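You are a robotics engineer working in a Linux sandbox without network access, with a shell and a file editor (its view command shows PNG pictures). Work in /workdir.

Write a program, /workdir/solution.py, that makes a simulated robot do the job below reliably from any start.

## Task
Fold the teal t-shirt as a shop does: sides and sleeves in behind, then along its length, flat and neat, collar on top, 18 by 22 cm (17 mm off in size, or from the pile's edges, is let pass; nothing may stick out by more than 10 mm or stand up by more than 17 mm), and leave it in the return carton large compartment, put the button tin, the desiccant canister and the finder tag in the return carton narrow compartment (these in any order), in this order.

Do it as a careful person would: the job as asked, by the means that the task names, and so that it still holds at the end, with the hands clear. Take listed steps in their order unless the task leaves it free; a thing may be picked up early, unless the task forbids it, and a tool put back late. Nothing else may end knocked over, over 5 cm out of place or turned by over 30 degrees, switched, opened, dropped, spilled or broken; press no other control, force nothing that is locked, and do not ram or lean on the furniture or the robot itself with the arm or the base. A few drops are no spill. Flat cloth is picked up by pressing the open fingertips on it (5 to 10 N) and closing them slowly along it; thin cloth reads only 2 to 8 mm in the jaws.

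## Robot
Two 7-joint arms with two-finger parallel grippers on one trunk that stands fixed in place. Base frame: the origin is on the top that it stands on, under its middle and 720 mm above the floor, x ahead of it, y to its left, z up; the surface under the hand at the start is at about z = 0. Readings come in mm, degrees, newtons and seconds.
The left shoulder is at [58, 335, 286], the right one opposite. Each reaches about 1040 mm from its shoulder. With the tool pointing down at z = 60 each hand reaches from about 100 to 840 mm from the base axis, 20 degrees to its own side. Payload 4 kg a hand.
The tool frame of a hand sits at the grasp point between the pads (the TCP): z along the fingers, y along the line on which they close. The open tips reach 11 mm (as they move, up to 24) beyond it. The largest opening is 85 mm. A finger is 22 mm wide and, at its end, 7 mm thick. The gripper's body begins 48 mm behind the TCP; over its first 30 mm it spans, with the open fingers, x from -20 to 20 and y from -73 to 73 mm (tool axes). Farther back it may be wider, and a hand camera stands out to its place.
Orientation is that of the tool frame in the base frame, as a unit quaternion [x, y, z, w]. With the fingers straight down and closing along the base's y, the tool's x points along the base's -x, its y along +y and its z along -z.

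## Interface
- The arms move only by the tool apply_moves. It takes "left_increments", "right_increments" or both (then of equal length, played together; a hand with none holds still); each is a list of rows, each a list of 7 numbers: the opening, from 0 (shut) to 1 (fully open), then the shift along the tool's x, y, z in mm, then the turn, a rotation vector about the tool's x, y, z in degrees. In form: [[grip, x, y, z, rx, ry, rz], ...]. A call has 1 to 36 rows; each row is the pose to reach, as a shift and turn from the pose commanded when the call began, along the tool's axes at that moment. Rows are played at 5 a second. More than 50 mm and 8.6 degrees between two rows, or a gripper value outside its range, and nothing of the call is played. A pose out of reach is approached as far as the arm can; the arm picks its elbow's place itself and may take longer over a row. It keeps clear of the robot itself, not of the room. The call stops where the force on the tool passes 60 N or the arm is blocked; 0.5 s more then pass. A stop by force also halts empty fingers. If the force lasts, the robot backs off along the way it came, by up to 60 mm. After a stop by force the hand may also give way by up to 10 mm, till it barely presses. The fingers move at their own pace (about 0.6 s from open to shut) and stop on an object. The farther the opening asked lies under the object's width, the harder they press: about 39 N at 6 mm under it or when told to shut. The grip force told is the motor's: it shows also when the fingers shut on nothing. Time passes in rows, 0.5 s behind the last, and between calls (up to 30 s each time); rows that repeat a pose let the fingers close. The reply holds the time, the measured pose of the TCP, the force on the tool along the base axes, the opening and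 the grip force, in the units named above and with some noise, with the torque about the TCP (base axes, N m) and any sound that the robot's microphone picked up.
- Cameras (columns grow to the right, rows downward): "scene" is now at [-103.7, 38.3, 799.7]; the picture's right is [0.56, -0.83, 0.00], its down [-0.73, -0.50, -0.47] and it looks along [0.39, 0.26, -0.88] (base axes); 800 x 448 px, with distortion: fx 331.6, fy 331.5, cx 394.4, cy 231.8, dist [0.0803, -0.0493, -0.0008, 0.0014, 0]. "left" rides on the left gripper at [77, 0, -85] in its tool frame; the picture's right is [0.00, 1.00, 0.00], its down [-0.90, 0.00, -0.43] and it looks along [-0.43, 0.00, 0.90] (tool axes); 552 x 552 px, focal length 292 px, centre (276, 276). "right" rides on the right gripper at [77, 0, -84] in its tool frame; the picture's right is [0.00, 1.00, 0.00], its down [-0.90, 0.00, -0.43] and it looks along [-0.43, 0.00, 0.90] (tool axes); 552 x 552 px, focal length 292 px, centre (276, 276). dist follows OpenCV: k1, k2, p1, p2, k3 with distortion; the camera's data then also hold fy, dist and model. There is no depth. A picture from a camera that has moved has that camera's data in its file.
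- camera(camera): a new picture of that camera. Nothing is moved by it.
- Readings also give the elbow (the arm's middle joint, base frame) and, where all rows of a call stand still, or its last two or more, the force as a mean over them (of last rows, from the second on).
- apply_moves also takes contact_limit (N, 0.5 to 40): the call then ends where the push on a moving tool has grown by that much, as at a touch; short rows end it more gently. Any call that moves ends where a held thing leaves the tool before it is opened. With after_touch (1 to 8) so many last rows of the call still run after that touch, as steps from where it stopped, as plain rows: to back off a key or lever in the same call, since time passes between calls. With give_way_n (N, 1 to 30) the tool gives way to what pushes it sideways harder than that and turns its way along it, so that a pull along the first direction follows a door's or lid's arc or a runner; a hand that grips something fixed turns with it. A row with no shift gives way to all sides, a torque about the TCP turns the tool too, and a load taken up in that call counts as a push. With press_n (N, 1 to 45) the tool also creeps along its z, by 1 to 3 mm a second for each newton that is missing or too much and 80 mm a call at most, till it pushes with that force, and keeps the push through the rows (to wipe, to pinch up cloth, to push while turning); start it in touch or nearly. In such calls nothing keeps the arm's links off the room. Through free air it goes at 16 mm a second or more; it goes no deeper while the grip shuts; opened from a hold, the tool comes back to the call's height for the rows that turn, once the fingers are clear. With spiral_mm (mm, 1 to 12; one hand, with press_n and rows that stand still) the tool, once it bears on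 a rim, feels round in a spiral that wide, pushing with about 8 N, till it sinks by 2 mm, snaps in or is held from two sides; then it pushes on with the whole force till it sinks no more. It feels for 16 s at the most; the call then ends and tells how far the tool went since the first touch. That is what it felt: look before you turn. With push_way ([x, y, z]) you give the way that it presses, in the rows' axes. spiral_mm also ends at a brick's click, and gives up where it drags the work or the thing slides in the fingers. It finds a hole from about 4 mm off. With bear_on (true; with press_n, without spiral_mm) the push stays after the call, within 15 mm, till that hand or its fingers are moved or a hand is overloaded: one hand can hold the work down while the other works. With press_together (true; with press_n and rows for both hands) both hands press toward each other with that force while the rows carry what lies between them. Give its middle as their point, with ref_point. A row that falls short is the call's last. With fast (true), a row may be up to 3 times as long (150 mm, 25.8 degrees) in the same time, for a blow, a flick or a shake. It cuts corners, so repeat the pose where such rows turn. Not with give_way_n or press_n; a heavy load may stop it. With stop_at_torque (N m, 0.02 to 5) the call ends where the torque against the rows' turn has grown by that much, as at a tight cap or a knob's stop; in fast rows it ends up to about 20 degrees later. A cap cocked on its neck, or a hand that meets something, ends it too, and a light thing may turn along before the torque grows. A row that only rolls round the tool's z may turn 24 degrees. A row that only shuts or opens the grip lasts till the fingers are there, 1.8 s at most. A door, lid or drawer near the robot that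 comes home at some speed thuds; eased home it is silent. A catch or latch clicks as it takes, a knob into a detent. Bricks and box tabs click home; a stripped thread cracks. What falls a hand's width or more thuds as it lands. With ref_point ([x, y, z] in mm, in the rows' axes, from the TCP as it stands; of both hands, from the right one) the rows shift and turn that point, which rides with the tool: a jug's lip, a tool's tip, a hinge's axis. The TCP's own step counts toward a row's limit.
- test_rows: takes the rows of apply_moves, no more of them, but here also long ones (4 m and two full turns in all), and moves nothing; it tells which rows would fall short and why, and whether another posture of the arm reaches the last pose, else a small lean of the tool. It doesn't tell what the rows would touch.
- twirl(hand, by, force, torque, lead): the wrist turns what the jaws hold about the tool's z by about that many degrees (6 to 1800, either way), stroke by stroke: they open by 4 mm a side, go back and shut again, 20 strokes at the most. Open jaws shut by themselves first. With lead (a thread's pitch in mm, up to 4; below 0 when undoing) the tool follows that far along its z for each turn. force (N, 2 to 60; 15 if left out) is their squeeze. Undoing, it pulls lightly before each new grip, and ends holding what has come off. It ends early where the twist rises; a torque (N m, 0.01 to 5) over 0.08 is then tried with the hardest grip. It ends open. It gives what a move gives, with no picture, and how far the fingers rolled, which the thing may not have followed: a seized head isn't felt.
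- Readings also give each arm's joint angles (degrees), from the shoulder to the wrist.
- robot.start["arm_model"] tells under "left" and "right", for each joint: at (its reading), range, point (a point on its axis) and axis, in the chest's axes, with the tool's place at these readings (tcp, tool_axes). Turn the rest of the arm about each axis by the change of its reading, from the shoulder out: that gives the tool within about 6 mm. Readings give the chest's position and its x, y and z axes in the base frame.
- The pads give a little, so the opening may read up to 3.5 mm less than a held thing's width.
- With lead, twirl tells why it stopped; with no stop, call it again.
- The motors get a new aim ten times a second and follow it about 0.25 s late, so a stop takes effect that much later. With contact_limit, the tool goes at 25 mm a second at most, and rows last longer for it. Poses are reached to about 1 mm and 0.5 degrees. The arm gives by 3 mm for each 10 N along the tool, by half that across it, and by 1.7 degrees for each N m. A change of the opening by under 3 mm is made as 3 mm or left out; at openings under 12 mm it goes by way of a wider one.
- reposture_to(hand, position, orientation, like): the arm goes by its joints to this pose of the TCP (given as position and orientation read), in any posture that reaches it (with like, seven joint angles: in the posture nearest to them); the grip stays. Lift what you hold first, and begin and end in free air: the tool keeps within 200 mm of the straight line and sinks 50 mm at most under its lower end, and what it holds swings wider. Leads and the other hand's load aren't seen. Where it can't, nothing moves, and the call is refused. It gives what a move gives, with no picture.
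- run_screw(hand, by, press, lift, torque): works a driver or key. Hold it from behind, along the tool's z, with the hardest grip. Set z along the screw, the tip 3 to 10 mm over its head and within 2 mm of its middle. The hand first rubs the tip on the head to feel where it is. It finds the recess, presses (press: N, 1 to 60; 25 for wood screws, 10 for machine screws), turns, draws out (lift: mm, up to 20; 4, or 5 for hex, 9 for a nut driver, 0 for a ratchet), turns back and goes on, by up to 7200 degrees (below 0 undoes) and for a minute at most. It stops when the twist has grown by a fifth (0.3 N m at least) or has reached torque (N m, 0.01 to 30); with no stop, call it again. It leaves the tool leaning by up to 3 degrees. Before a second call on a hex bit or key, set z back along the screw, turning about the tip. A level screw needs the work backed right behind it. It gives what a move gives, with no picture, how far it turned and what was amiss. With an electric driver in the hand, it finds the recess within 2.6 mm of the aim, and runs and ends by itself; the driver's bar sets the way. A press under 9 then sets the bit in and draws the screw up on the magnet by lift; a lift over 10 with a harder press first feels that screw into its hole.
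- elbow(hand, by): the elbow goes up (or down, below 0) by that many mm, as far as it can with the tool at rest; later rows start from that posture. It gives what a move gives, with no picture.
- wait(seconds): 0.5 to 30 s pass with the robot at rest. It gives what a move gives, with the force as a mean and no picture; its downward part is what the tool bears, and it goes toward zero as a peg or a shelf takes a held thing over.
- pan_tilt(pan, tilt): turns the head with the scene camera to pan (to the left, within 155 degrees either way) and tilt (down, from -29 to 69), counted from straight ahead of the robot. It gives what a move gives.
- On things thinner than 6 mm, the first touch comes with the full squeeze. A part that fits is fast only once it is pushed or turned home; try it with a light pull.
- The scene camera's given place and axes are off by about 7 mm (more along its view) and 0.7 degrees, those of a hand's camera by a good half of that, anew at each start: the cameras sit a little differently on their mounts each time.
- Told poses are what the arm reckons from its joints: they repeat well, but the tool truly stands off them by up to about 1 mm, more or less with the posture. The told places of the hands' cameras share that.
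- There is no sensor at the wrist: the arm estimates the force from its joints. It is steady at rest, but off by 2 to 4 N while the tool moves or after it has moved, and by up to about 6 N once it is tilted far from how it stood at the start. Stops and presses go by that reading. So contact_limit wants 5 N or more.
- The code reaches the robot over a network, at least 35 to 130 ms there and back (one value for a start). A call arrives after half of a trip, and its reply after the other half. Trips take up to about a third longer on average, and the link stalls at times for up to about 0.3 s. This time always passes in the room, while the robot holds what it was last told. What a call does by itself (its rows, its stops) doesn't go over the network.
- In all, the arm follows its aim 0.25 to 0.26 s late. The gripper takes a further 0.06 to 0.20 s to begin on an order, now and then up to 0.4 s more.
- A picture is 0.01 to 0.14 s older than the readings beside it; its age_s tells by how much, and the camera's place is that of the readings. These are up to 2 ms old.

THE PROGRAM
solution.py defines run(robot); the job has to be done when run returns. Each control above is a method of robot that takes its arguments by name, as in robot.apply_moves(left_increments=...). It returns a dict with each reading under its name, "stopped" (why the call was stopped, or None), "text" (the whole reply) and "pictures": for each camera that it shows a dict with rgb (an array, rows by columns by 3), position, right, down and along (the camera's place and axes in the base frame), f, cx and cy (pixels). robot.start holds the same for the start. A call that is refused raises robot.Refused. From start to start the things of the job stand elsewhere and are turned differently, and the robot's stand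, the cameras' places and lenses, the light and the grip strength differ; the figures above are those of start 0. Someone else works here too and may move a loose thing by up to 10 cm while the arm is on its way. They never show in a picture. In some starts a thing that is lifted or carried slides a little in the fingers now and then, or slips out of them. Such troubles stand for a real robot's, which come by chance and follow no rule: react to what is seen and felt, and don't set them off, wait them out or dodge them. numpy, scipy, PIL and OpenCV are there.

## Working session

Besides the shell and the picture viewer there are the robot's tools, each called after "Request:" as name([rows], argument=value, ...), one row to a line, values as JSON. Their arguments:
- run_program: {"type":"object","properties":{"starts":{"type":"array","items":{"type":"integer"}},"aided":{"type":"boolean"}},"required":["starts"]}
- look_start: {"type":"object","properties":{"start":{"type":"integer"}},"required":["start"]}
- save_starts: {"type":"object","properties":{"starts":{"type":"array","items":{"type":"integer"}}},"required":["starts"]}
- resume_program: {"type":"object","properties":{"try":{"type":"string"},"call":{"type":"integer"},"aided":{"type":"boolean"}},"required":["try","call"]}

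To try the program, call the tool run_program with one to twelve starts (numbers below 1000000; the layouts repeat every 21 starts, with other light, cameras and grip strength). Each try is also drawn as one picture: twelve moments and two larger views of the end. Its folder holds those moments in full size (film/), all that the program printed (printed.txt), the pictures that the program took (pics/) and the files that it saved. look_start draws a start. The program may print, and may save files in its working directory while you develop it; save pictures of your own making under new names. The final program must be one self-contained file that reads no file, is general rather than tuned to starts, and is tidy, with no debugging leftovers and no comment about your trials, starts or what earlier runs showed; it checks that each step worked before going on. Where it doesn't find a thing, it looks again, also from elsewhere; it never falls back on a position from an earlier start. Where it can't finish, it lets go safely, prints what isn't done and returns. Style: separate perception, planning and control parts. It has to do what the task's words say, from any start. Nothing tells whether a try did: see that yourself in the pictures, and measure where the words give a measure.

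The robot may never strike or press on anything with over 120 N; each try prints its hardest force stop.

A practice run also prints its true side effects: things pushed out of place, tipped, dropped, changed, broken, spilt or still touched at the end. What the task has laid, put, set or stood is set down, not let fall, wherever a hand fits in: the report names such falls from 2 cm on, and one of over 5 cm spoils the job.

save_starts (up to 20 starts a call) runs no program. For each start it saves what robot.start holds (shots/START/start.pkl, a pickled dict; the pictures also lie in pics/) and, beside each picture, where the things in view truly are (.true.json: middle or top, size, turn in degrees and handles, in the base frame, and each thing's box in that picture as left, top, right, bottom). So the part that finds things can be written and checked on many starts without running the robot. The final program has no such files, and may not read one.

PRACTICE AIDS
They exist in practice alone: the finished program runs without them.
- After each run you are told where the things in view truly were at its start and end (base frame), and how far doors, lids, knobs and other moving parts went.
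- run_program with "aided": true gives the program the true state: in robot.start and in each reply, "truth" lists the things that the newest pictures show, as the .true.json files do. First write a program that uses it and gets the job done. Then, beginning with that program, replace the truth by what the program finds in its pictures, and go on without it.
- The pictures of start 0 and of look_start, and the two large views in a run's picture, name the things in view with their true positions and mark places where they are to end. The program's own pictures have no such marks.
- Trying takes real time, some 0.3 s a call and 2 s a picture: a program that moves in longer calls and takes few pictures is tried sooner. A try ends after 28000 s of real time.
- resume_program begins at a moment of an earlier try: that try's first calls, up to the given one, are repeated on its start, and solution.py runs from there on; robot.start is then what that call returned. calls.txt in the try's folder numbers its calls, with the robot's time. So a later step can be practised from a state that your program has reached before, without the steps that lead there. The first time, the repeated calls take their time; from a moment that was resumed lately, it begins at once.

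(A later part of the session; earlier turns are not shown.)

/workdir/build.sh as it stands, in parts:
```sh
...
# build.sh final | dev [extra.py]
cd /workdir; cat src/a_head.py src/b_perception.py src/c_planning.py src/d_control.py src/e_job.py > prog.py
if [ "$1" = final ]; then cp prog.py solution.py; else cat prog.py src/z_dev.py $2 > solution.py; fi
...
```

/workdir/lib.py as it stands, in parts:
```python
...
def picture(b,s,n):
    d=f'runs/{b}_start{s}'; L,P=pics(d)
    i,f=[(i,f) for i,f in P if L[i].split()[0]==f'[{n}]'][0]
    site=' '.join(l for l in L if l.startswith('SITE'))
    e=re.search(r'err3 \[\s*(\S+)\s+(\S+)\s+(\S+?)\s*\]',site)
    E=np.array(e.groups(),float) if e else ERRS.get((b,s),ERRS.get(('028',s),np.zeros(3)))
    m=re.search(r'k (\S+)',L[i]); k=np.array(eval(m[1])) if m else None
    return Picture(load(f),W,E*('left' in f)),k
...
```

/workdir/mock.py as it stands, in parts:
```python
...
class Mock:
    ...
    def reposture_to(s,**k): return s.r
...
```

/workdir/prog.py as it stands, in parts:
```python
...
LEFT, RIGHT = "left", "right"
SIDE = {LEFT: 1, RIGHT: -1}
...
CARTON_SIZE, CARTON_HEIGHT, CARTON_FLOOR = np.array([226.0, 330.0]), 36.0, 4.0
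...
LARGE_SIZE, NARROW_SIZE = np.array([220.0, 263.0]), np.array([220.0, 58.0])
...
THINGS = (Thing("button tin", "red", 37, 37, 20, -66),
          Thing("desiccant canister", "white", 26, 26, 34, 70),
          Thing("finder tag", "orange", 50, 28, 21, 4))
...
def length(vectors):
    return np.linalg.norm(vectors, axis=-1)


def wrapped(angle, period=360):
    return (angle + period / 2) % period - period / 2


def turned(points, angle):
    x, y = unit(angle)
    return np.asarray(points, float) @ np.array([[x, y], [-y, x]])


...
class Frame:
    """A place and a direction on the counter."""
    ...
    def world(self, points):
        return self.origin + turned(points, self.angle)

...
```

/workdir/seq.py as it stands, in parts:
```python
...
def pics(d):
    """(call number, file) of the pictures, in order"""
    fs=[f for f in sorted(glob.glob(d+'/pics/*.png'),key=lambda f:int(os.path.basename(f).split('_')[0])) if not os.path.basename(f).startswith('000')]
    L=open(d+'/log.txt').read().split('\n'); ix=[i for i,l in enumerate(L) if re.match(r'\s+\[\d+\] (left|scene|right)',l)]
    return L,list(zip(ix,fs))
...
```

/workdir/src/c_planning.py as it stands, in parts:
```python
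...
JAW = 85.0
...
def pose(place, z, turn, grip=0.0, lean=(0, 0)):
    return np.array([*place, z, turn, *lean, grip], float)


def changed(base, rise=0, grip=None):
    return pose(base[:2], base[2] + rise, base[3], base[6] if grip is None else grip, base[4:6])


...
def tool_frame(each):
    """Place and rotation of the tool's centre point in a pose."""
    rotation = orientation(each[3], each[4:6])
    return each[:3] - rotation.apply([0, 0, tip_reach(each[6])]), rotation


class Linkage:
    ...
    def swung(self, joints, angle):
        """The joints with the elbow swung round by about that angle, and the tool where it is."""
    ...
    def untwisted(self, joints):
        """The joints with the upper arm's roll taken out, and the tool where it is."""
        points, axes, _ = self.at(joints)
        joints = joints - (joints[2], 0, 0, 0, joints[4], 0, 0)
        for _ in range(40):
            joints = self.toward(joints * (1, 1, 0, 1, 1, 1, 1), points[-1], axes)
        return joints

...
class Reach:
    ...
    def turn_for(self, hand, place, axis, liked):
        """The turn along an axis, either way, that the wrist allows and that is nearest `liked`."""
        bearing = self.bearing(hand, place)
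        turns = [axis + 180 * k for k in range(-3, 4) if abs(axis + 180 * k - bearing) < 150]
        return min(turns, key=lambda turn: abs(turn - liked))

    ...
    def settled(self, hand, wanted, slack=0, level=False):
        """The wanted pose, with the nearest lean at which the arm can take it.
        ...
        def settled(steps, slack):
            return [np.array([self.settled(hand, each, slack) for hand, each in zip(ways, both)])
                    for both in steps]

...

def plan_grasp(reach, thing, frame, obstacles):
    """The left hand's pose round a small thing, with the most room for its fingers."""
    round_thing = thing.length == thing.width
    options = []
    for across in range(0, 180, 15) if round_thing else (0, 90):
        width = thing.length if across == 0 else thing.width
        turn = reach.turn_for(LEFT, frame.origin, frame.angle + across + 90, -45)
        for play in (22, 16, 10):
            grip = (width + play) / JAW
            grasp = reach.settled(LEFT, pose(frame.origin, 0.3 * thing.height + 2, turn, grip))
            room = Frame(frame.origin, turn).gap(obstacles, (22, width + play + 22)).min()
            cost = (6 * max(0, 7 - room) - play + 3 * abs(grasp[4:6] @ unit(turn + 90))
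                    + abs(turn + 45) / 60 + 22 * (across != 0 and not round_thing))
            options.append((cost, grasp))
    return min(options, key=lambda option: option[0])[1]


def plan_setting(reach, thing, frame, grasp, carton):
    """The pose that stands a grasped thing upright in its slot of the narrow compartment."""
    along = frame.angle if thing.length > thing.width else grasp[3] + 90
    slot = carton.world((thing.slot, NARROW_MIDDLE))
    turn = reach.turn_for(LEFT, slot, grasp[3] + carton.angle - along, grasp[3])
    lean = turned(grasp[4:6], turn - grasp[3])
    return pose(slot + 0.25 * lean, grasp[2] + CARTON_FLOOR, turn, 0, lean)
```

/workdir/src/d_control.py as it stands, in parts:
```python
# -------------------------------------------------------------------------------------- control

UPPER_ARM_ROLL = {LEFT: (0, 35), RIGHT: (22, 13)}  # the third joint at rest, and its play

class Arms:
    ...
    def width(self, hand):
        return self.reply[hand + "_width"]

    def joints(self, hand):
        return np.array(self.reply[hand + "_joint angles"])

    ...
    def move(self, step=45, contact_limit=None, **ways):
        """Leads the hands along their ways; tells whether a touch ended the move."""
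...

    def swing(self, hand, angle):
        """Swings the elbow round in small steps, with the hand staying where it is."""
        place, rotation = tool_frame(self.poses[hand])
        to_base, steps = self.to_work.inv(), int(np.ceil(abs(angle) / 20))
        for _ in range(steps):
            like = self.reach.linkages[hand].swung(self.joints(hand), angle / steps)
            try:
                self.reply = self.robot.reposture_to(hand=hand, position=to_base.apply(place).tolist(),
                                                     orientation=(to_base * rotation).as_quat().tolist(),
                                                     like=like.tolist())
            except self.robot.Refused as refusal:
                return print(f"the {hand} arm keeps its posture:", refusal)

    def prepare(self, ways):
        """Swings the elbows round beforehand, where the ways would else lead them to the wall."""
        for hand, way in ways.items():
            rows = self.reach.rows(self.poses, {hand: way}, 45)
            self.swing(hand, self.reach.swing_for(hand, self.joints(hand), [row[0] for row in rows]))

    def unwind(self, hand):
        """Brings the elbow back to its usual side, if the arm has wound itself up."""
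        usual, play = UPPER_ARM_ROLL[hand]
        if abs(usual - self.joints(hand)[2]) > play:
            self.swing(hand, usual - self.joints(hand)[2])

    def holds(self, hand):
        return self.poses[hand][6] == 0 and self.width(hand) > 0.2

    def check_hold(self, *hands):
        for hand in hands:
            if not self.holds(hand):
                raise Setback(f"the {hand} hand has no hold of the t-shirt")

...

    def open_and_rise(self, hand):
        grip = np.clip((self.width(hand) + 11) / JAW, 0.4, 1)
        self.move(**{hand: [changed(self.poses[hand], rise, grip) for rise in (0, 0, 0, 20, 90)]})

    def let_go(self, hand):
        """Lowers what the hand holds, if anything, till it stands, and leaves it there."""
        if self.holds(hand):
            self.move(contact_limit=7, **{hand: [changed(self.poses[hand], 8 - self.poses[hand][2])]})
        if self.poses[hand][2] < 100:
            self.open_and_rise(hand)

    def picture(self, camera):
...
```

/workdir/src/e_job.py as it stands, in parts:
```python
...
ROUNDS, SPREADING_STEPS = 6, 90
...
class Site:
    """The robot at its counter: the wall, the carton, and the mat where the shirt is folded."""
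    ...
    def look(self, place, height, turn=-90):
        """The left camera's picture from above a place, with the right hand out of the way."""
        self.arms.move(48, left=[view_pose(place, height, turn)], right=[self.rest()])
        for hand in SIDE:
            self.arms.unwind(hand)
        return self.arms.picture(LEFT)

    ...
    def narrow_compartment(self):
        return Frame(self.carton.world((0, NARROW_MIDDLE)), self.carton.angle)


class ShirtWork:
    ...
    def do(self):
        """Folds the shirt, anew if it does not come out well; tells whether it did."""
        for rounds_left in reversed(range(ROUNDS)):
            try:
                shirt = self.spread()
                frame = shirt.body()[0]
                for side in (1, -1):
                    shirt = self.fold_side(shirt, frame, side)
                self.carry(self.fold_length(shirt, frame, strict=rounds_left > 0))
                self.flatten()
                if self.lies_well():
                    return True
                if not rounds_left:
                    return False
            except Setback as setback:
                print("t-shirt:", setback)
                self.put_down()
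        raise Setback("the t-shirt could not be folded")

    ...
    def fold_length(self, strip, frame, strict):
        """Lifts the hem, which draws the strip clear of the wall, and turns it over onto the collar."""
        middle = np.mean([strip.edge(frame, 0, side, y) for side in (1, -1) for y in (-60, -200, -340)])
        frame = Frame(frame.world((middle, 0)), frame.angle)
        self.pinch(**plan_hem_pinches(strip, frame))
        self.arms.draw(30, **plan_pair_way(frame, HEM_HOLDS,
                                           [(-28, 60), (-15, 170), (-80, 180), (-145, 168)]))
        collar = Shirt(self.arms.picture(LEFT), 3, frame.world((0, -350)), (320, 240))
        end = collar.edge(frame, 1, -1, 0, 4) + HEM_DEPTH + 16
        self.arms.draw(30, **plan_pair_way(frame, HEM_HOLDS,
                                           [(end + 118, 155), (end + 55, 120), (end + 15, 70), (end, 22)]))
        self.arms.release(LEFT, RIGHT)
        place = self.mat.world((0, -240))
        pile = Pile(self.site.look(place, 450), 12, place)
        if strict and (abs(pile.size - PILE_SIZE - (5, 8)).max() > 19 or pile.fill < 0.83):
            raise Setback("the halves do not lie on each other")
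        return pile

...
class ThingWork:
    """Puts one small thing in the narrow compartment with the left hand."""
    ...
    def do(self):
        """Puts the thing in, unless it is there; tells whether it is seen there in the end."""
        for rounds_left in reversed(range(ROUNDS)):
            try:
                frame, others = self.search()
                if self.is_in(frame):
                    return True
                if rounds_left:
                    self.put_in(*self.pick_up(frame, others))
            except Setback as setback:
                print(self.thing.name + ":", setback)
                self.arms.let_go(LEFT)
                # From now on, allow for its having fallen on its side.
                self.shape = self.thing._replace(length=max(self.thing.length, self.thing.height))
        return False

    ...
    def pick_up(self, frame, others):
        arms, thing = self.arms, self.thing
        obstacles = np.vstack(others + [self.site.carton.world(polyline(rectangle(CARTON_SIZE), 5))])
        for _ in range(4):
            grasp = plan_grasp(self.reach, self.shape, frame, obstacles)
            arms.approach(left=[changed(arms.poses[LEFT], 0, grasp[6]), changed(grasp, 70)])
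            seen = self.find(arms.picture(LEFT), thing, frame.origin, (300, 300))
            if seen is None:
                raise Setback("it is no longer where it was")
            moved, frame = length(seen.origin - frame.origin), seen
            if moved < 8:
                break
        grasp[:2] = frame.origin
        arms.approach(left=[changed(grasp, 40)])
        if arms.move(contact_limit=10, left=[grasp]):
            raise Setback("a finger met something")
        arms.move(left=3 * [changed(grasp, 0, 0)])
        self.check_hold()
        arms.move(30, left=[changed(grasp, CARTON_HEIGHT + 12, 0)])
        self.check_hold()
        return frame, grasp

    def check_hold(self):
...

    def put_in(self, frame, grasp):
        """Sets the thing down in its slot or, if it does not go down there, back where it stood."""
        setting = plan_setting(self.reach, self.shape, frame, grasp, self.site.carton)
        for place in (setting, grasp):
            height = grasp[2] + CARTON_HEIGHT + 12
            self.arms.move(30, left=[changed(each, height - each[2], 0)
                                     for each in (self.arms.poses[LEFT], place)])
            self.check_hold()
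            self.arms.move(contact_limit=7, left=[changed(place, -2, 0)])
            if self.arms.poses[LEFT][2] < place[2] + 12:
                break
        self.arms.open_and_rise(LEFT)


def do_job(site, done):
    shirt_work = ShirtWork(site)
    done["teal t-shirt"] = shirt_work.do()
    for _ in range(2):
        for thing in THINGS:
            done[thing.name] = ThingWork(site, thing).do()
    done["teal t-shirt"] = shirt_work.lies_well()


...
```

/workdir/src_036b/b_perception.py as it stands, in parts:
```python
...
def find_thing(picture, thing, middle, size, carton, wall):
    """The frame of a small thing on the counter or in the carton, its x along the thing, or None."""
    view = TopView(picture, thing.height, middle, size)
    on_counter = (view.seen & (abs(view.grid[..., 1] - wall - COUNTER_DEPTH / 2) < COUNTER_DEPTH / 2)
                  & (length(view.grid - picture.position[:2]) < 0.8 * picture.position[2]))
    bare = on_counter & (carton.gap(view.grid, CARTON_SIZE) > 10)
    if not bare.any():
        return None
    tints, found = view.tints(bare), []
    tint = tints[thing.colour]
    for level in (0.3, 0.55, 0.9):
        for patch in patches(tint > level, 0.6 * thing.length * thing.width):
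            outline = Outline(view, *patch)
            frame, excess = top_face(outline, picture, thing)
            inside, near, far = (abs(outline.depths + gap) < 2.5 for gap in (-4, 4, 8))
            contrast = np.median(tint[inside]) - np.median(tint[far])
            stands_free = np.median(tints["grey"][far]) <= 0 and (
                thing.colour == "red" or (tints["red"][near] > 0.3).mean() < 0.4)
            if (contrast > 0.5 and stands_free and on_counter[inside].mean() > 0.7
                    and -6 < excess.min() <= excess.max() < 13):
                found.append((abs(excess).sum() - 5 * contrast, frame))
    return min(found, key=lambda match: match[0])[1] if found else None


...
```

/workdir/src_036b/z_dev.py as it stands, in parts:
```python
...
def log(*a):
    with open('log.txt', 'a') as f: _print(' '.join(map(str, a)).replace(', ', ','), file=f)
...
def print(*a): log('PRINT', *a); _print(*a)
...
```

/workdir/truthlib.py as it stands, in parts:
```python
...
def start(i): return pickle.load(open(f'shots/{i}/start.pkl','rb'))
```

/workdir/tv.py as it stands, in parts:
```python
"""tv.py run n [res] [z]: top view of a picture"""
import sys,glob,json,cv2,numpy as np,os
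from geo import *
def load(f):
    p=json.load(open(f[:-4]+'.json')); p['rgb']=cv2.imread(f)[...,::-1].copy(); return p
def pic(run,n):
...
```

```bash
cd /workdir && python - <<'EOF'
def sub(p, pairs):
    s=open(p).read()
    for a,b in pairs:
        assert s.count(a)==1,(p,a,s.count(a))
        s=s.replace(a,b)
    open(p,'w').write(s)
s=open('src/d_control.py').read()
a=s.index('    def swing(self, hand, angle):'); b=s.index('    def prepare(self, ways):')
s=s[:a]+'''    def reposture(self, hand, like):
        """Changes the arm's posture with the hand ending where it is; tells whether it could."""
        (place, rotation), to_base = tool_frame(self.poses[hand]), self.to_work.inv()
        try:
            self.reply = self.robot.reposture_to(hand=hand, position=to_base.apply(place).tolist(),
                                                 orientation=(to_base * rotation).as_quat().tolist(),
                                                 like=like.tolist())
        except self.robot.Refused as refusal:
            print(f"the {hand} arm keeps its posture:", refusal)
            return False
        return True

    def swing(self, hand, angle):
        """Swings the elbow round in small steps, with the hand staying where it is."""
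        steps = int(np.ceil(abs(angle) / 20))
        for _ in range(steps):
            if not self.reposture(hand, self.reach.linkages[hand].swung(self.joints(hand), angle / steps)):
                break

'''+s[b:]
a=s.index('    def unwind(self, hand):'); b=s.index('    def holds(self, hand):')
s=s[:a]+'''    def unwind(self):
        """Brings the elbows back to their usual sides, if the arms have wound themselves up."""
        off = {hand: usual - self.joints(hand)[2] for hand, usual in UPPER_ARM_ROLL.items()}
        if abs(off[LEFT]) > 35:
            self.reposture(LEFT, self.reach.linkages[LEFT].untwisted(self.joints(LEFT)))
        if abs(off[RIGHT]) > 13:
            self.swing(RIGHT, off[RIGHT])

'''+s[b:]
s=s.replace('UPPER_ARM_ROLL = {LEFT: (0, 35), RIGHT: (22, 13)}  # the third joint at rest, and its play','UPPER_ARM_ROLL = {LEFT: 0, RIGHT: 22}  # the third joint at rest')
a=s.index('    def open_and_rise(self, hand):'); b=s.index('    def let_go(self, hand):')
s=s[:a]+'''    def open_and_rise(self, hand, play):
        grip = min((self.width(hand) + play) / JAW, 1)
        self.move(**{hand: [changed(self.poses[hand], rise, grip) for rise in (0, 0, 0, 20, 90)]})

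'''+s[b:]
s=s.replace('''            self.open_and_rise(hand)
''','''            self.open_and_rise(hand, max(11, 34 - self.width(hand)))
''')
open('src/d_control.py','w').write(s)
sub('src/e_job.py',[
('''        for hand in SIDE:
            self.arms.unwind(hand)
''','''        self.arms.unwind()
'''),
('''        self.arms.open_and_rise(LEFT)
''','''        # Fingers that open across the narrow compartment would wedge in it.
        across = place is setting and abs(wrapped(setting[3] - self.site.carton.angle, 180)) < 45
        self.arms.open_and_rise(LEFT, 4 if across else 11)
'''),
('HEM_DEPTH + 16','HEM_DEPTH + 14'),
('''                if not rounds_left:
                    return False
''','''                if not rounds_left or self.steps_left < SPREADING_STEPS / 3:
                    return False
'''),
])
sub('src/c_planning.py',[
('''    """The pose that stands a grasped thing upright in its slot of the narrow compartment."""
    along = frame.angle if thing.length > thing.width else grasp[3] + 90
''','''    """The pose that stands a grasped thing upright in its slot of the narrow compartment.

    A long thing lies along the compartment; with any other, the fingers stand along it.
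    """
    along = frame.angle if thing.length > 0.75 * NARROW_SIZE[1] else grasp[3] + 90
''')])
EOF
cat > x5.py <<'EOF'
def dev(robot):
    site = Site(robot); arms = site.arms
    for q in ([-45,22,-126,82,24,102,-31], [-58,-31,-46,83,-33,111,46], [-79,12,-138,83,11,97,-12], [30,-10,60,83,11,97,-12]):
        site.look(site.mat.world((0, -210)), 580)
        log('wind', arms.reposture(LEFT, np.array(q, float)), arms.joints(LEFT))
        site.look(site.mat.world((0, -210)), 580)
        log('after', arms.joints(LEFT))
    # the tag, gripped across its width
    import builtins
    pg = plan_grasp
    def across(reach, thing, frame, obstacles):
        if thing.length < 45: return pg(reach, thing, frame, obstacles)
        turn = reach.turn_for(LEFT, frame.origin, frame.angle, -45)
        return reach.settled(LEFT, pose(frame.origin, 0.3 * thing.height + 2, turn, (thing.width + 16) / JAW))
    globals()['plan_grasp'] = across
    for thing in THINGS:
        w = ThingWork(site, thing); w.shape = thing._replace(length=max(thing.length, thing.height))
        print(thing.name, w.do())
EOF
./build.sh dev x5.py
```

```text
1434 solution.py
```

Request:
run_program(starts=[70,59,60,61,62,63], aided=true)

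```text
start 70: the program ran to its end; ended at 143 s after 82 calls; force stops 0; side effects: finder tag was let fall 4 cm into its place; picture: runs/038_start70/film.png
truly, at the start (base frame, mm): return carton large compartment top [447.0, 380.0, 4.0], turned -135.0 degrees; teal t-shirt middle [144.0, 123.0, 26.0], its own corners (two of the hem, then the upper outer ends) [[142.0, 104.0, 1.0], [189.0, 151.0, 1.0], [219.0, 181.0, 5.0], [89.0, 40.0, 1.0]], the middle of its top edge [255.0, 151.0, 1.0], 24% lying open; button tin middle [169.0, 479.0, 10.0], turned 78.0 degrees; return carton narrow compartment top [332.0, 496.0, 4.0], turned -135.0 degrees; desiccant canister middle [248.0, 532.0, 17.0], turned 8.0 degrees; finder tag middle [340.0, 614.0, 11.0], turned 57.0 degrees
truly, at the end (base frame, mm): return carton large compartment top [443.0, 386.0, 4.0], turned -135.0 degrees; teal t-shirt middle [144.0, 123.0, 26.0], its own corners (two of the hem, then the upper outer ends) [[142.0, 104.0, 1.0], [189.0, 151.0, 1.0], [219.0, 181.0, 5.0], [89.0, 40.0, 1.0]], the middle of its top edge [255.0, 151.0, 1.0], 24% lying open; button tin middle [285.0, 449.0, 14.0], turned 166.0 degrees; return carton narrow compartment top [327.0, 501.0, 4.0], turned -135.0 degrees; desiccant canister middle [378.0, 547.0, 21.0], turned 3.0 degrees; finder tag middle [329.0, 500.0, 15.0], turned 135.0 degrees; return carton middle [421.0, 407.0, 18.0], turned -135.0 degrees
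the left arm keeps its posture: it found no way there; nothing moved
button tin True
desiccant canister True
finder tag True

start 59: the program ran to its end; ended at 140 s after 80 calls; force stops 0; side effects: none; picture: runs/038_start59/film.png
truly, at the start (base frame, mm): return carton large compartment top [518.0, 451.0, 4.0], turned -135.0 degrees; teal t-shirt middle [135.0, 156.0, 25.0], its own corners (two of the hem, then the upper outer ends) [[137.0, 137.0, 1.0], [173.0, 194.0, 1.0], [195.0, 229.0, 5.0], [98.0, 64.0, 1.0]], the middle of its top edge [237.0, 208.0, 1.0], 24% lying open; button tin middle [250.0, 381.0, 10.0], turned 9.0 degrees; return carton narrow compartment top [402.0, 567.0, 4.0], turned -135.0 degrees; desiccant canister middle [329.0, 634.0, 17.0], turned 94.0 degrees; finder tag middle [430.0, 693.0, 11.0], turned 147.0 degrees; return carton middle [496.0, 473.0, 18.0], turned -135.0 degrees
truly, at the end (base frame, mm): return carton large compartment top [512.0, 458.0, 4.0], turned -135.0 degrees; teal t-shirt middle [135.0, 156.0, 25.0], its own corners (two of the hem, then the upper outer ends) [[137.0, 137.0, 1.0], [173.0, 194.0, 1.0], [195.0, 229.0, 5.0], [98.0, 64.0, 1.0]], the middle of its top edge [237.0, 208.0, 1.0], 24% lying open; button tin middle [350.0, 524.0, 14.0], turned -65.0 degrees; return carton narrow compartment top [396.0, 572.0, 4.0], turned -135.0 degrees; desiccant canister middle [448.0, 618.0, 21.0], turned 140.0 degrees; finder tag middle [399.0, 569.0, 15.0], turned 137.0 degrees; return carton middle [491.0, 479.0, 18.0], turned -135.0 degrees
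button tin True
desiccant canister True
finder tag True

start 60: the program ran to its end; ended at 144 s after 80 calls; force stops 0; side effects: none; picture: runs/038_start60/film.png
truly, at the start (base frame, mm): return carton large compartment top [518.0, 451.0, 4.0], turned -135.0 degrees; teal t-shirt middle [219.0, 171.0, 25.0], its own corners (two of the hem, then the upper outer ends) [[223.0, 153.0, 1.0], [253.0, 213.0, 1.0], [271.0, 251.0, 5.0], [193.0, 75.0, 1.0]], the middle of its top edge [315.0, 234.0, 1.0], 24% lying open; button tin middle [232.0, 490.0, 10.0], turned -169.0 degrees; return carton narrow compartment top [402.0, 567.0, 4.0], turned -135.0 degrees; desiccant canister middle [282.0, 551.0, 17.0], turned -150.0 degrees; finder tag middle [360.0, 655.0, 11.0], turned -138.0 degrees
truly, at the end (base frame, mm): return carton large compartment top [519.0, 450.0, 4.0], turned -135.0 degrees; teal t-shirt middle [219.0, 171.0, 25.0], its own corners (two of the hem, then the upper outer ends) [[223.0, 153.0, 1.0], [253.0, 213.0, 1.0], [271.0, 251.0, 5.0], [193.0, 75.0, 1.0]], the middle of its top edge [315.0, 234.0, 1.0], 24% lying open; button tin middle [358.0, 516.0, 14.0], turned -80.0 degrees; return carton narrow compartment top [403.0, 566.0, 4.0], turned -135.0 degrees; desiccant canister middle [453.0, 614.0, 21.0], turned -152.0 degrees; finder tag middle [405.0, 567.0, 15.0], turned -45.0 degrees; return carton middle [497.0, 472.0, 18.0], turned -135.0 degrees
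button tin True
desiccant canister True
finder tag True

start 61: the program ran to its end; ended at 147 s after 83 calls; force stops 0; side effects: none; picture: runs/038_start61/film.png
truly, at the start (base frame, mm): return carton large compartment top [518.0, 451.0, 4.0], turned -135.0 degrees; teal t-shirt middle [229.0, 179.0, 26.0], its own corners (two of the hem, then the upper outer ends) [[229.0, 160.0, 1.0], [271.0, 213.0, 1.0], [297.0, 246.0, 5.0], [182.0, 91.0, 1.0]], the middle of its top edge [336.0, 220.0, 1.0], 24% lying open; button tin middle [268.0, 465.0, 10.0], turned -124.0 degrees; return carton narrow compartment top [402.0, 567.0, 4.0], turned -135.0 degrees; desiccant canister middle [307.0, 591.0, 17.0], turned -10.0 degrees; finder tag middle [436.0, 698.0, 11.0], turned 130.0 degrees; return carton middle [496.0, 473.0, 18.0], turned -135.0 degrees; grey plug middle [784.0, 482.0, 7.0], turned -135.0 degrees
truly, at the end (base frame, mm): return carton large compartment top [514.0, 455.0, 4.0], turned -135.0 degrees; teal t-shirt middle [229.0, 179.0, 26.0], its own corners (two of the hem, then the upper outer ends) [[229.0, 160.0, 1.0], [271.0, 213.0, 1.0], [297.0, 246.0, 5.0], [182.0, 91.0, 1.0]], the middle of its top edge [336.0, 220.0, 1.0], 24% lying open; button tin middle [353.0, 522.0, 14.0], turned -170.0 degrees; return carton narrow compartment top [398.0, 571.0, 4.0], turned -135.0 degrees; desiccant canister middle [453.0, 615.0, 21.0], turned 80.0 degrees; finder tag middle [402.0, 568.0, 15.0], turned 136.0 degrees; return carton middle [492.0, 477.0, 18.0], turned -135.0 degrees
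button tin True
desiccant canister True
finder tag True

start 62: the program ran to its end; ended at 170 s after 104 calls; force stops 0; side effects: finder tag was let fall 4 cm into its place; picture: runs/038_start62/film.png
truly, at the start (base frame, mm): return carton large compartment top [518.0, 451.0, 4.0], turned -135.0 degrees; teal t-shirt middle [165.0, 149.0, 26.0], its own corners (two of the hem, then the upper outer ends) [[157.0, 132.0, 1.0], [217.0, 161.0, 1.0], [255.0, 179.0, 5.0], [85.0, 90.0, 1.0]], the middle of its top edge [280.0, 139.0, 1.0], 24% lying open; button tin middle [180.0, 406.0, 10.0], turned 117.0 degrees; return carton narrow compartment top [402.0, 567.0, 4.0], turned -135.0 degrees; desiccant canister middle [222.0, 499.0, 17.0], turned 153.0 degrees; finder tag middle [401.0, 713.0, 11.0], turned 132.0 degrees
truly, at the end (base frame, mm): return carton large compartment top [512.0, 457.0, 4.0], turned -135.0 degrees; teal t-shirt middle [165.0, 149.0, 26.0], its own corners (two of the hem, then the upper outer ends) [[157.0, 132.0, 1.0], [217.0, 161.0, 1.0], [255.0, 179.0, 5.0], [85.0, 90.0, 1.0]], the middle of its top edge [280.0, 139.0, 1.0], 24% lying open; button tin middle [180.0, 406.0, 10.0], turned 117.0 degrees; return carton narrow compartment top [397.0, 573.0, 4.0], turned -135.0 degrees; desiccant canister middle [441.0, 629.0, 25.0], turned 163.0 degrees; finder tag middle [403.0, 573.0, 15.0], turned 137.0 degrees; return carton middle [491.0, 478.0, 18.0], turned -135.0 degrees
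button tin: it is no longer where it was
button tin: it is no longer where it was
button tin: it is no longer where it was
button tin: it is no longer where it was
button tin: it is no longer where it was
button tin False
desiccant canister True
finder tag True

start 63: the program ran to its end; ended at 144 s after 80 calls; force stops 0; side effects: none; picture: runs/038_start63/film.png
truly, at the start (base frame, mm): return carton large compartment top [518.0, 451.0, 4.0], turned -135.0 degrees; teal t-shirt middle [139.0, 152.0, 26.0], its own corners (two of the hem, then the upper outer ends) [[131.0, 135.0, 1.0], [192.0, 163.0, 1.0], [230.0, 181.0, 5.0], [59.0, 95.0, 1.0]], the middle of its top edge [254.0, 140.0, 1.0], 24% lying open; button tin middle [223.0, 417.0, 10.0], turned -147.0 degrees; return carton narrow compartment top [402.0, 566.0, 4.0], turned -135.0 degrees; desiccant canister middle [329.0, 627.0, 17.0], turned -123.0 degrees; finder tag middle [372.0, 667.0, 11.0], turned 142.0 degrees; return carton middle [496.0, 472.0, 18.0], turned -135.0 degrees
truly, at the end (base frame, mm): return carton large compartment top [513.0, 454.0, 4.0], turned -135.0 degrees; teal t-shirt middle [139.0, 152.0, 26.0], its own corners (two of the hem, then the upper outer ends) [[131.0, 135.0, 1.0], [192.0, 163.0, 1.0], [230.0, 181.0, 5.0], [59.0, 95.0, 1.0]], the middle of its top edge [254.0, 140.0, 1.0], 24% lying open; button tin middle [351.0, 522.0, 14.0], turned 138.0 degrees; return carton narrow compartment top [398.0, 570.0, 4.0], turned -135.0 degrees; desiccant canister middle [453.0, 614.0, 21.0], turned 147.0 degrees; finder tag middle [402.0, 569.0, 15.0], turned 133.0 degrees; return carton middle [492.0, 476.0, 18.0], turned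 -135.0 degrees
button tin True
desiccant canister True
finder tag True
```

```bash
cd /workdir; grep "wind\|after" runs/038_start70/log.txt | grep -v unwind | head -8; awk '/pick_up/{f=1} f' runs/038_start62/log.txt | sed -E 's/\| R.*F\[[^]]*\]//; s/left k .* open [0-9.]*//' | head -12 | cut -c1-150; for s in 70 59 60 61 62 63; do grep "put_in" runs/038_start$s/log.txt | tail -2 | sed -E 's/\| R.*F\[[^]]*\]//' | cut -c1-110; done; ls runs/038_start62/pics | head -60 | paste -s
```

```text
wind True [ -43.5   21.7 -124.7   81.8   24.2  101.5  -30.6]
after [ -43.5   21.6 -124.7   81.8   24.2  101.5  -30.6]
wind True [-55.7 -29.1 -48.3  82.1 -31.4 108.8  41.9]
after [44.3 -9.1 -1.8 83.2 -0.2 95.7 -2. ]
wind True [ -74.1   12.6 -134.5   82.2   11.6   96.5  -13.5]
after [46.  -9.1 -0.9 83.2  0.6 95.9 -2.4]
wind True [60.5 -9.6  9.9 83.5  3.  95.9 -5.6]
after [60.4 -9.5  9.8 83.5  3.  95.9 -5.6]
[40 136 t=78.0] pick_up<dev 10 L[417,160,78] t-30 l[-21,9] w59.2 F[0,1,2]  
     [41]  but [414,160,10] 0 des [510,196,17] 0 fin [788,221,11] 0 ret [685,-16,18] 0
PRINT button tin: it is no longer where it was
[42 141 t=79.9] open_and_rise<let_go 6 L[416,159,168] t-30 l[-21,9] w70.4 F[-1,2,0]  
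[43 145 t=82.3] look<see_carton 9 L[685,38,358] t-90 l[0,-10] w0.0 F[0,0,0]  
     [44] 
[45 150 t=84.7] look<search 4 L[614,187,348] t-89 l[0,-10] w0.0 F[-1,0,-1]  
     [46]  but [414,160,10] 0 des [510,196,17] 0 fin [788,221,11] 0 ret [685,-16,18] 0
[47 156 t=87.9] pick_up<dev 10 L[417,159,78] t-30 l[-21,9] w59.5 F[-1,0,1]  
     [48]  but [414,160,10] 0 des [510,196,17] 0 fin [788,221,11] 0 ret [685,-16,18] 0
PRINT button tin: it is no longer where it was
[49 161 t=89.8] open_and_rise<let_go 6 L[417,159,168] t-30 l[-21,9] w70.7 F[0,1,0]  
[78 251 t=138.3] put_in<dev 2 L[587,114,13] t0 l[0,0] w28.2 F[-1,0,3]  stopped in row 2 (left hand): the force
[79 256 t=140.1] open_and_rise<put_in 6 L[588,114,102] t0 l[0,0] w32.0 F[-1,1,-2]  
[77 245 t=135.3] put_in<dev 2 L[687,115,12] t1 l[0,0] w28.0 F[-1,3,3]  stopped in row 2 (left hand): the force
[78 247 t=137.2] open_and_rise<put_in 6 L[687,116,101] t1 l[0,0] w31.6 F[2,1,1]  
[77 246 t=138.2] put_in<dev 2 L[689,114,12] t0 l[0,0] w28.2 F[-2,0,3]  stopped in row 2 (left hand): the force
[78 250 t=140.6] open_and_rise<put_in 6 L[689,114,102] t0 l[0,0] w33.3 F[-1,0,1]  
[80 246 t=141.4] put_in<dev 2 L[689,114,12] t-0 l[0,0] w27.9 F[0,1,0]  stopped in row 2 (left hand): the force
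[81 249 t=143.4] open_and_rise<put_in 6 L[689,114,101] t-0 l[0,0] w31.9 F[0,1,0]  
[101 295 t=164.9] put_in<dev 2 L[689,114,11] t-1 l[0,0] w28.0 F[-1,0,0]  
[102 300 t=166.9] open_and_rise<put_in 6 L[688,114,101] t-1 l[0,0] w32.0 F[-1,1,0]  
[77 235 t=137.7] put_in<dev 2 L[688,114,13] t-1 l[0,0] w28.1 F[-2,0,3]  stopped in row 2 (left hand): the forc
[78 239 t=140.3] open_and_rise<put_in 6 L[689,114,101] t-1 l[0,0] w32.0 F[-1,-1,0]  
000_left.json	000_left.png	000_right.json	000_right.png	000_scene.json	000_scene.png	002_scene.json	002_scene.png	004_left.json	004_left.png	007_left.json	007_left.png	009_left.json	009_left.png	013_left.json	013_left.png	015_left.json	015_left.png	021_left.json	021_left.png	023_left.json	023_left.png	029_left.json	029_left.png	031_left.json	031_left.png	037_left.json	037_left.png	039_left.json	039_left.png	042_left.json	042_left.png	046_left.json	046_left.png	049_left.json	049_left.png	051_left.json	051_left.png	055_left.json	055_left.png	057_left.json	057_left.png	060_left.json	060_left.png	064_left.json	064_left.png	066_left.json	066_left.png	069_left.json	069_left.png	072_left.json	072_left.png	075_left.json	075_left.png	078_left.json	078_left.png	081_left.json	081_left.png	084_left.json	084_left.png
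```

View /workdir/runs/038_start62/pics/042_left.png

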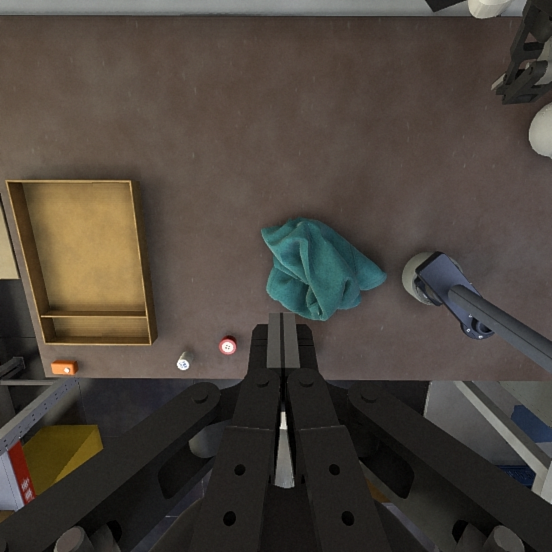

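```bash
cd /workdir && cat lib.py; cat t28.py; cat t24.py
```

```text
import re,glob,numpy as np,cv2,pickle,os
from prog import *
from tv import load
from seq import pics
W=Rotation.from_euler('z',-45,degrees=True)
ERRS=pickle.load(open('errs.pkl','rb'))
def picture(b,s,n):
    d=f'runs/{b}_start{s}'; L,P=pics(d)
    i,f=[(i,f) for i,f in P if L[i].split()[0]==f'[{n}]'][0]
    site=' '.join(l for l in L if l.startswith('SITE'))
    e=re.search(r'err3 \[\s*(\S+)\s+(\S+)\s+(\S+?)\s*\]',site)
    E=np.array(e.groups(),float) if e else ERRS.get((b,s),ERRS.get(('028',s),np.zeros(3)))
    m=re.search(r'k (\S+)',L[i]); k=np.array(eval(m[1])) if m else None
    return Picture(load(f),W,E*('left' in f)),k
def shirt(b,s,n,level=3):
    p,k=picture(b,s,n); return Shirt(p,level,(455,-100),(1100,760)),k
import sys,pickle,numpy as np,cv2
from lib import *
R=pickle.load(open('things_res.pkl','rb')); T=[]; seen=set()
for r in R:
    b,s,n,k,close,vis,e,truth,got=r
    if not((vis and e is None) or (e is not None and e>=float(sys.argv[1]))): continue
    if (b,s,k,close) in seen or (b=='026' and s in (0,7)): continue
    seen.add((b,s,k,close)); p,_=picture(b,s,n); c=got if got is not None else truth[:2]
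    g=np.dstack(np.meshgrid(np.arange(-55,55,.5),np.arange(55,-55,-.5)))+c
    im=np.clip(p.colours(g,34 if k=='des' else 20)[...,::-1],0,255).astype(np.uint8).copy(); cv2.putText(im,f'{b[1:]}/{s}:{n} {k} {"miss" if e is None else round(e)}',(3,14),0,.5,(0,255,255)); T.append(im)
while len(T)%6: T.append(0*T[0])
cv2.imwrite('view/a.png',np.vstack([np.hstack(T[i:i+6]) for i in range(0,min(len(T),30),6)]))
"""dataset of the things' pictures"""
import sys,re,glob,numpy as np,pickle
from lib import *
D=[]
for d in sorted(glob.glob('runs/0*_start*')):
    if not os.path.exists(d+'/log.txt') or int(d[5:8])<20: continue
    b,s=d[5:8],int(d.split('start')[-1])
    try: L,P=pics(d)
    except Exception as e: continue
    site=[l for l in L if l.startswith('SITE')]
    if not site: continue
    m=re.search(r'wall (\S+) carton \[\s*(\S+)\s+(\S+?)\s*\] (\S+)',site[0])
    if not m: continue
    T={};T0=None
    rows=[]
    for i,f in P:
        if 'left' not in f: continue
        l=L[i]; now={k:eval(v) for k,v in re.findall(r'(but|des|fin) (\[\S+\])',l)}
        prev=[x for x in L[:i] if x.startswith('[')][-1]
        if now: rows.append((b,s,int(l.split()[0][1:-1]),f,now,'pick_up' in prev,[float(x) for x in m.groups()]))
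    D+=rows
pickle.dump(D,open('things.pkl','wb'))
print(len(D),len({(r[0],r[1]) for r in D}),sorted({(r[0],r[1]) for r in D}))
```

```bash
cd /workdir && cat t25.py; cat > t35.py <<'EOF'
from lib import *
L,P=pics('runs/038_start62'); print([(L[i].split()[0],f) for i,f in P][10:18])
p,_=picture('038',62,41); print(p.position, p.axes[2])
cv2.imwrite('view/a.png',np.clip(p.rgb[...,::-1],0,255).astype(np.uint8))
print(length(np.array([414,160])-p.position[:2])/p.position[2])
EOF
rm -f view/a.png; python t35.py
```

```text
"""evaluate find_thing on things.pkl"""
import sys,pickle,numpy as np,cv2
from lib import *
from multiprocessing import Pool
D=pickle.load(open('things.pkl','rb'))
def one(r):
    b,s,n,f,now,close,(wall,cu,cv,ca)=r
    p,_=picture(b,s,n); carton=Frame((cu,cv),ca); out=[]
    c=p.position[:2]+p.axes[2,:2]/-p.axes[2,2]*p.position[2]
    for t in THINGS:
        k=t.name[:3]; truth=now.get(k)
        if close:
            mid=min(now.values(),key=lambda x:length(np.array(x[:2])-c))[:2]; size=(300,300)
        else: mid,size=c,(700,500)
        fr=find_thing(p,t,mid,size,carton,wall)
        vis=False
        if truth:
            g=np.array([[np.add(truth[:2],d) for d in ((0,0),(22,22),(-22,22),(22,-22),(-22,-22))]],float)
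            vis=(p.colours(g,truth[2])[...,1]>0).all() and (abs(np.array(truth[:2])-mid)<np.array(size)/2-25).all()
        e=None if fr is None else (length(fr.origin-truth[:2]) if truth else 999)
        out.append((b,s,n,k,close,vis,e,truth,None if fr is None else fr.origin.round()))
    return out
if __name__=='__main__':
    R=[x for o in Pool(8).map(one,D) for x in o]
    pickle.dump(R,open('things_res.pkl','wb'))
    for k in ('but','des','fin'):
        for close in (False,True):
            Q=[r for r in R if r[3]==k and r[4]==close]
            E=np.array([r[6] for r in Q if r[6] is not None and r[6]<15])
            print(k,'close' if close else 'far','ok',len(E),'err',E.mean().round(1),np.percentile(E,95).round(1),'missed',sum(r[5] and r[6] is None for r in Q),'false',sum(r[6] is not None and r[6]>=15 for r in Q))
    if len(sys.argv)>1:
        for r in R:
            if (r[5] and r[6] is None) or (r[6] is not None and r[6]>=15): print(r)
[('[29]', 'runs/038_start62/pics/037_left.png'), ('[31]', 'runs/038_start62/pics/039_left.png'), ('[34]', 'runs/038_start62/pics/042_left.png'), ('[37]', 'runs/038_start62/pics/046_left.png'), ('[39]', 'runs/038_start62/pics/049_left.png'), ('[41]', 'runs/038_start62/pics/051_left.png'), ('[44]', 'runs/038_start62/pics/055_left.png'), ('[46]', 'runs/038_start62/pics/057_left.png')]
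[515.7636862  109.46012973 145.2       ] [-0.66729667  0.33481506 -0.6653    ]
0.7825257354680244
```

View /workdir/view/a.png

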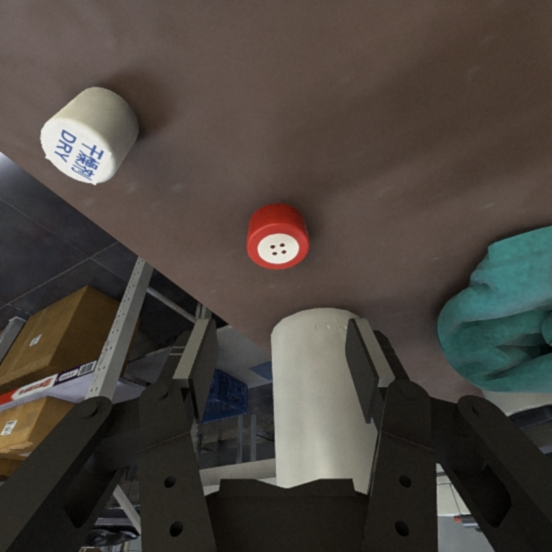

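```bash
cd /workdir && python - <<'EOF'
def sub(p, pairs):
    s=open(p).read()
    for a,b in pairs:
        assert s.count(a)==1,(p,a,s.count(a))
        s=s.replace(a,b)
    open(p,'w').write(s)
sub('src/b_perception.py',[('< 0.8 * picture.position[2]))','< max(0.8 * picture.position[2], 220)))')])
sub('src/d_control.py',[
('''    def open_and_rise(self, hand, play):
        grip = min((self.width(hand) + play) / JAW, 1)
''','''    def open_and_rise(self, hand):
        grip = np.clip((self.width(hand) + 11) / JAW, 0.4, 1)
'''),
('self.open_and_rise(hand, max(11, 34 - self.width(hand)))','self.open_and_rise(hand)'),
('abs(off[LEFT]) > 35','abs(off[LEFT]) > 20')])
s=open('src/c_planning.py').read()
a=s.index('def plan_setting('); b=s.index('# -------------------------------------------------------------------------------------- control')
s=s[:a]+'''def plan_setting(reach, grasp, spot, floor):
    """The pose that stands a grasped thing upright on a spot, with the fingers along its x."""
    turn = reach.turn_for(LEFT, spot.origin, spot.angle + 90, grasp[3])
    lean = turned(grasp[4:6], turn - grasp[3])
    return pose(spot.origin + 0.25 * lean, grasp[2] + floor, turn, 0, lean)


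'''+s[b:]
open('src/c_planning.py','w').write(s)
s=open('src/e_job.py').read()
a=s.index('    def put_in(self, frame, grasp):'); b=s.index('def do_job(')
s=s[:a]+'''    def put_in(self, grasp):
        """Sets the thing down in its slot or, if it does not go in as it is held, on the mat."""
        site, thing = self.site, self.thing
        slot = Frame(site.narrow_compartment().world((thing.slot, 0)), site.carton.angle)
        crosswise = thing.length if self.arms.width(LEFT) < thing.length - 8 else thing.width
        if crosswise > NARROW_SIZE[1] - 14 or not self.set_down(grasp, slot, CARTON_FLOOR):
            self.set_down(grasp, Frame(site.mat.world((120, -120)), 0), 0)
        self.arms.open_and_rise(LEFT)

    def set_down(self, grasp, spot, floor):
        """Carries the thing over the carton's rim, and lowers it; tells whether it got down."""
        setting, height = plan_setting(self.reach, grasp, spot, floor), grasp[2] + CARTON_HEIGHT + 12
        self.arms.move(30, left=[changed(each, height - each[2], 0) for each in (self.arms.poses[LEFT], setting)])
        self.check_hold()
        self.arms.move(contact_limit=7, left=[changed(setting, -2, 0)])
        return self.arms.poses[LEFT][2] < setting[2] + 12


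'''+s[b:]
s=s.replace('self.put_in(*self.pick_up(frame, others))','self.put_in(self.pick_up(frame, others))').replace('        return frame, grasp\n','        return grasp\n')
s=s.replace('''        self.arms.move(30, left=[changed(each, height - each[2], 0) for each in (self.arms.poses[LEFT], setting)])
''','''        self.arms.move(30, left=[changed(each, height - each[2], 0)
                                 for each in (self.arms.poses[LEFT], setting)])
''')
open('src/e_job.py','w').write(s)
EOF
cat > x5.py <<'EOF'
def dev(robot):
    site = Site(robot); arms = site.arms
    pg = plan_grasp; once = [1] if int(robot.start['pictures']['scene']['rgb'].sum()) % 2 else []
    def across(reach, thing, frame, obstacles):
        if thing.length < 45 or not once: return pg(reach, thing, frame, obstacles)
        once.pop()
        turn = reach.turn_for(LEFT, frame.origin, frame.angle, -45)
        return reach.settled(LEFT, pose(frame.origin, 0.3 * thing.height + 2, turn, (thing.width + 16) / JAW))
    globals()['plan_grasp'] = across
    if once: site.mat = Frame((site.mat.origin[0] + 30, site.mat.origin[1] - 130), 0)
    r = [ThingWork(site, thing).do() for _ in range(2) for thing in THINGS]
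    print(r)
EOF
./build.sh dev x5.py; python t24.py | cut -c1-60; python t25.py; nproc
```

```text
1428 solution.py
498 59 [('026', 0), ('026', 1), ('026', 2), ('026', 3), ('02
but far ok 241 err 1.6 4.6 missed 6 false 0
but close ok 174 err 2.5 6.0 missed 14 false 1
des far ok 241 err 1.9 5.1 missed 0 false 0
des close ok 193 err 2.2 5.2 missed 7 false 4
fin far ok 241 err 3.2 5.7 missed 0 false 0
fin close ok 112 err 2.6 4.6 missed 9 false 0
2Traceback (most recent call last):
  File "<stdin>", line 17, in <module>
ValueError: substring not found
```

```bash
cd /workdir && python - <<'EOF'
s=open('src/c_planning.py').read()
a=s.index('def plan_setting(')
s=s[:a]+'''def plan_setting(reach, grasp, spot, floor):
    """The pose that stands a grasped thing upright on a spot, with the fingers along its x."""
    turn = reach.turn_for(LEFT, spot.origin, spot.angle + 90, grasp[3])
    lean = turned(grasp[4:6], turn - grasp[3])
    return pose(spot.origin + 0.25 * lean, grasp[2] + floor, turn, 0, lean)


'''
open('src/c_planning.py','w').write(s)
s=open('src/e_job.py').read()
a=s.index('    def put_in(self, frame, grasp):'); b=s.index('def do_job(')
s=s[:a]+'''    def put_in(self, grasp):
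        """Sets the thing down in its slot or, if it does not go in as it is held, on the mat."""
        site, thing = self.site, self.thing
        slot = Frame(site.narrow_compartment().world((thing.slot, 0)), site.carton.angle)
        crosswise = thing.length if self.arms.width(LEFT) < thing.length - 8 else thing.width
        if crosswise > NARROW_SIZE[1] - 14 or not self.set_down(grasp, slot, CARTON_FLOOR):
            self.set_down(grasp, Frame(site.mat.world((120, -120)), 0), 0)
        self.arms.open_and_rise(LEFT)

    def set_down(self, grasp, spot, floor):
        """Carries the thing over the carton's rim, and lowers it; tells whether it got down."""
        setting, height = plan_setting(self.reach, grasp, spot, floor), grasp[2] + CARTON_HEIGHT + 12
        self.arms.move(30, left=[changed(each, height - each[2], 0)
                                 for each in (self.arms.poses[LEFT], setting)])
        self.check_hold()
        self.arms.move(contact_limit=7, left=[changed(setting, -2, 0)])
        return self.arms.poses[LEFT][2] < setting[2] + 12


'''+s[b:]
s=s.replace('self.put_in(*self.pick_up(frame, others))','self.put_in(self.pick_up(frame, others))').replace('        return frame, grasp\n','        return grasp\n')
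open('src/e_job.py','w').write(s)
EOF
./build.sh dev x5.py; python - <<'EOF'
import pickle,numpy as np
R=pickle.load(open('/workdir/things_res.pkl','rb'))
from collections import Counter
for r in R:
    if r[4] and ((r[5] and r[6] is None) or (r[6] is not None and r[6]>=6.5)): print(r[:4],r[6] and round(r[6]),r[7],r[8])
EOF
```

```text
1426 solution.py
('026', 0, 111, 'but') None [617, 114, 14] None
('026', 0, 111, 'fin') None [735, 209, 11] None
('026', 0, 120, 'but') None [617, 114, 14] None
('026', 0, 120, 'fin') None [735, 209, 11] None
('026', 0, 129, 'but') None [617, 114, 14] None
('026', 0, 129, 'fin') None [735, 209, 11] None
('026', 0, 138, 'but') None [617, 114, 14] None
('026', 0, 138, 'fin') None [735, 209, 11] None
('026', 18, 137, 'but') None [619, 119, 14] None
('026', 2, 142, 'des') None [757, 109, 21] None
('026', 7, 86, 'but') None [552, 132, 14] None
('026', 7, 86, 'fin') None [674, 194, 11] None
('026', 7, 95, 'but') None [552, 132, 14] None
('026', 7, 95, 'fin') None [674, 194, 11] None
('026', 7, 104, 'but') None [552, 132, 14] None
('026', 7, 104, 'des') None [687, 129, 21] None
('026', 7, 104, 'fin') None [674, 194, 11] None
('026', 7, 113, 'but') None [552, 132, 14] None
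('026', 7, 113, 'fin') None [674, 194, 11] None
('027', 12, 100, 'but') 13 [617, 112, 14] [630. 113.]
('027', 5, 169, 'des') None [759, 117, 21] None
('027', 8, 103, 'but') 8 [614, 120, 14] [610. 113.]
('027', 8, 107, 'but') 8 [614, 120, 14] [613. 113.]
('027', 8, 119, 'but') 8 [614, 120, 14] [610. 113.]
('027', 9, 120, 'but') 8 [622, 114, 14] [614. 113.]
('028', 1, 167, 'but') 8 [614, 115, 14] [622. 115.]
('028', 18, 139, 'but') None [620, 112, 14] None
('035', 25, 151, 'des') 7 [663, 202, 13] [663. 195.]
('035', 25, 166, 'des') 10 [756, 112, 17] [761. 121.]
('035', 33, 152, 'but') 12 [618, 115, 14] [630. 115.]
('035', 34, 159, 'des') 67 [619, 199, 17] [581. 254.]
('036', 37, 478, 'but') None [621, 112, 14] None
('036', 37, 478, 'des') None [532, 162, 17] None
('036', 37, 491, 'des') 180 [532, 162, 17] [698. 232.]
('036', 37, 491, 'fin') None [774, 208, 11] None
('036', 39, 160, 'but') None [619, 117, 14] None
('036', 42, 128, 'but') 20 [484, 124, 10] [466. 132.]
('036', 42, 128, 'des') 330 [676, 211, 17] [346. 198.]
('036', 44, 333, 'but') None [618, 115, 14] None
('036', 44, 347, 'des') None [739, 193, 17] None
('036', 47, 152, 'but') None [617, 114, 14] None
('036', 47, 152, 'des') None [579, 218, 17] None
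('036', 47, 174, 'des') None [756, 110, 21] None
('037', 54, 150, 'but') 11 [619, 118, 14] [630. 117.]
('037', 55, 127, 'des') 66 [619, 199, 17] [577. 250.]
```

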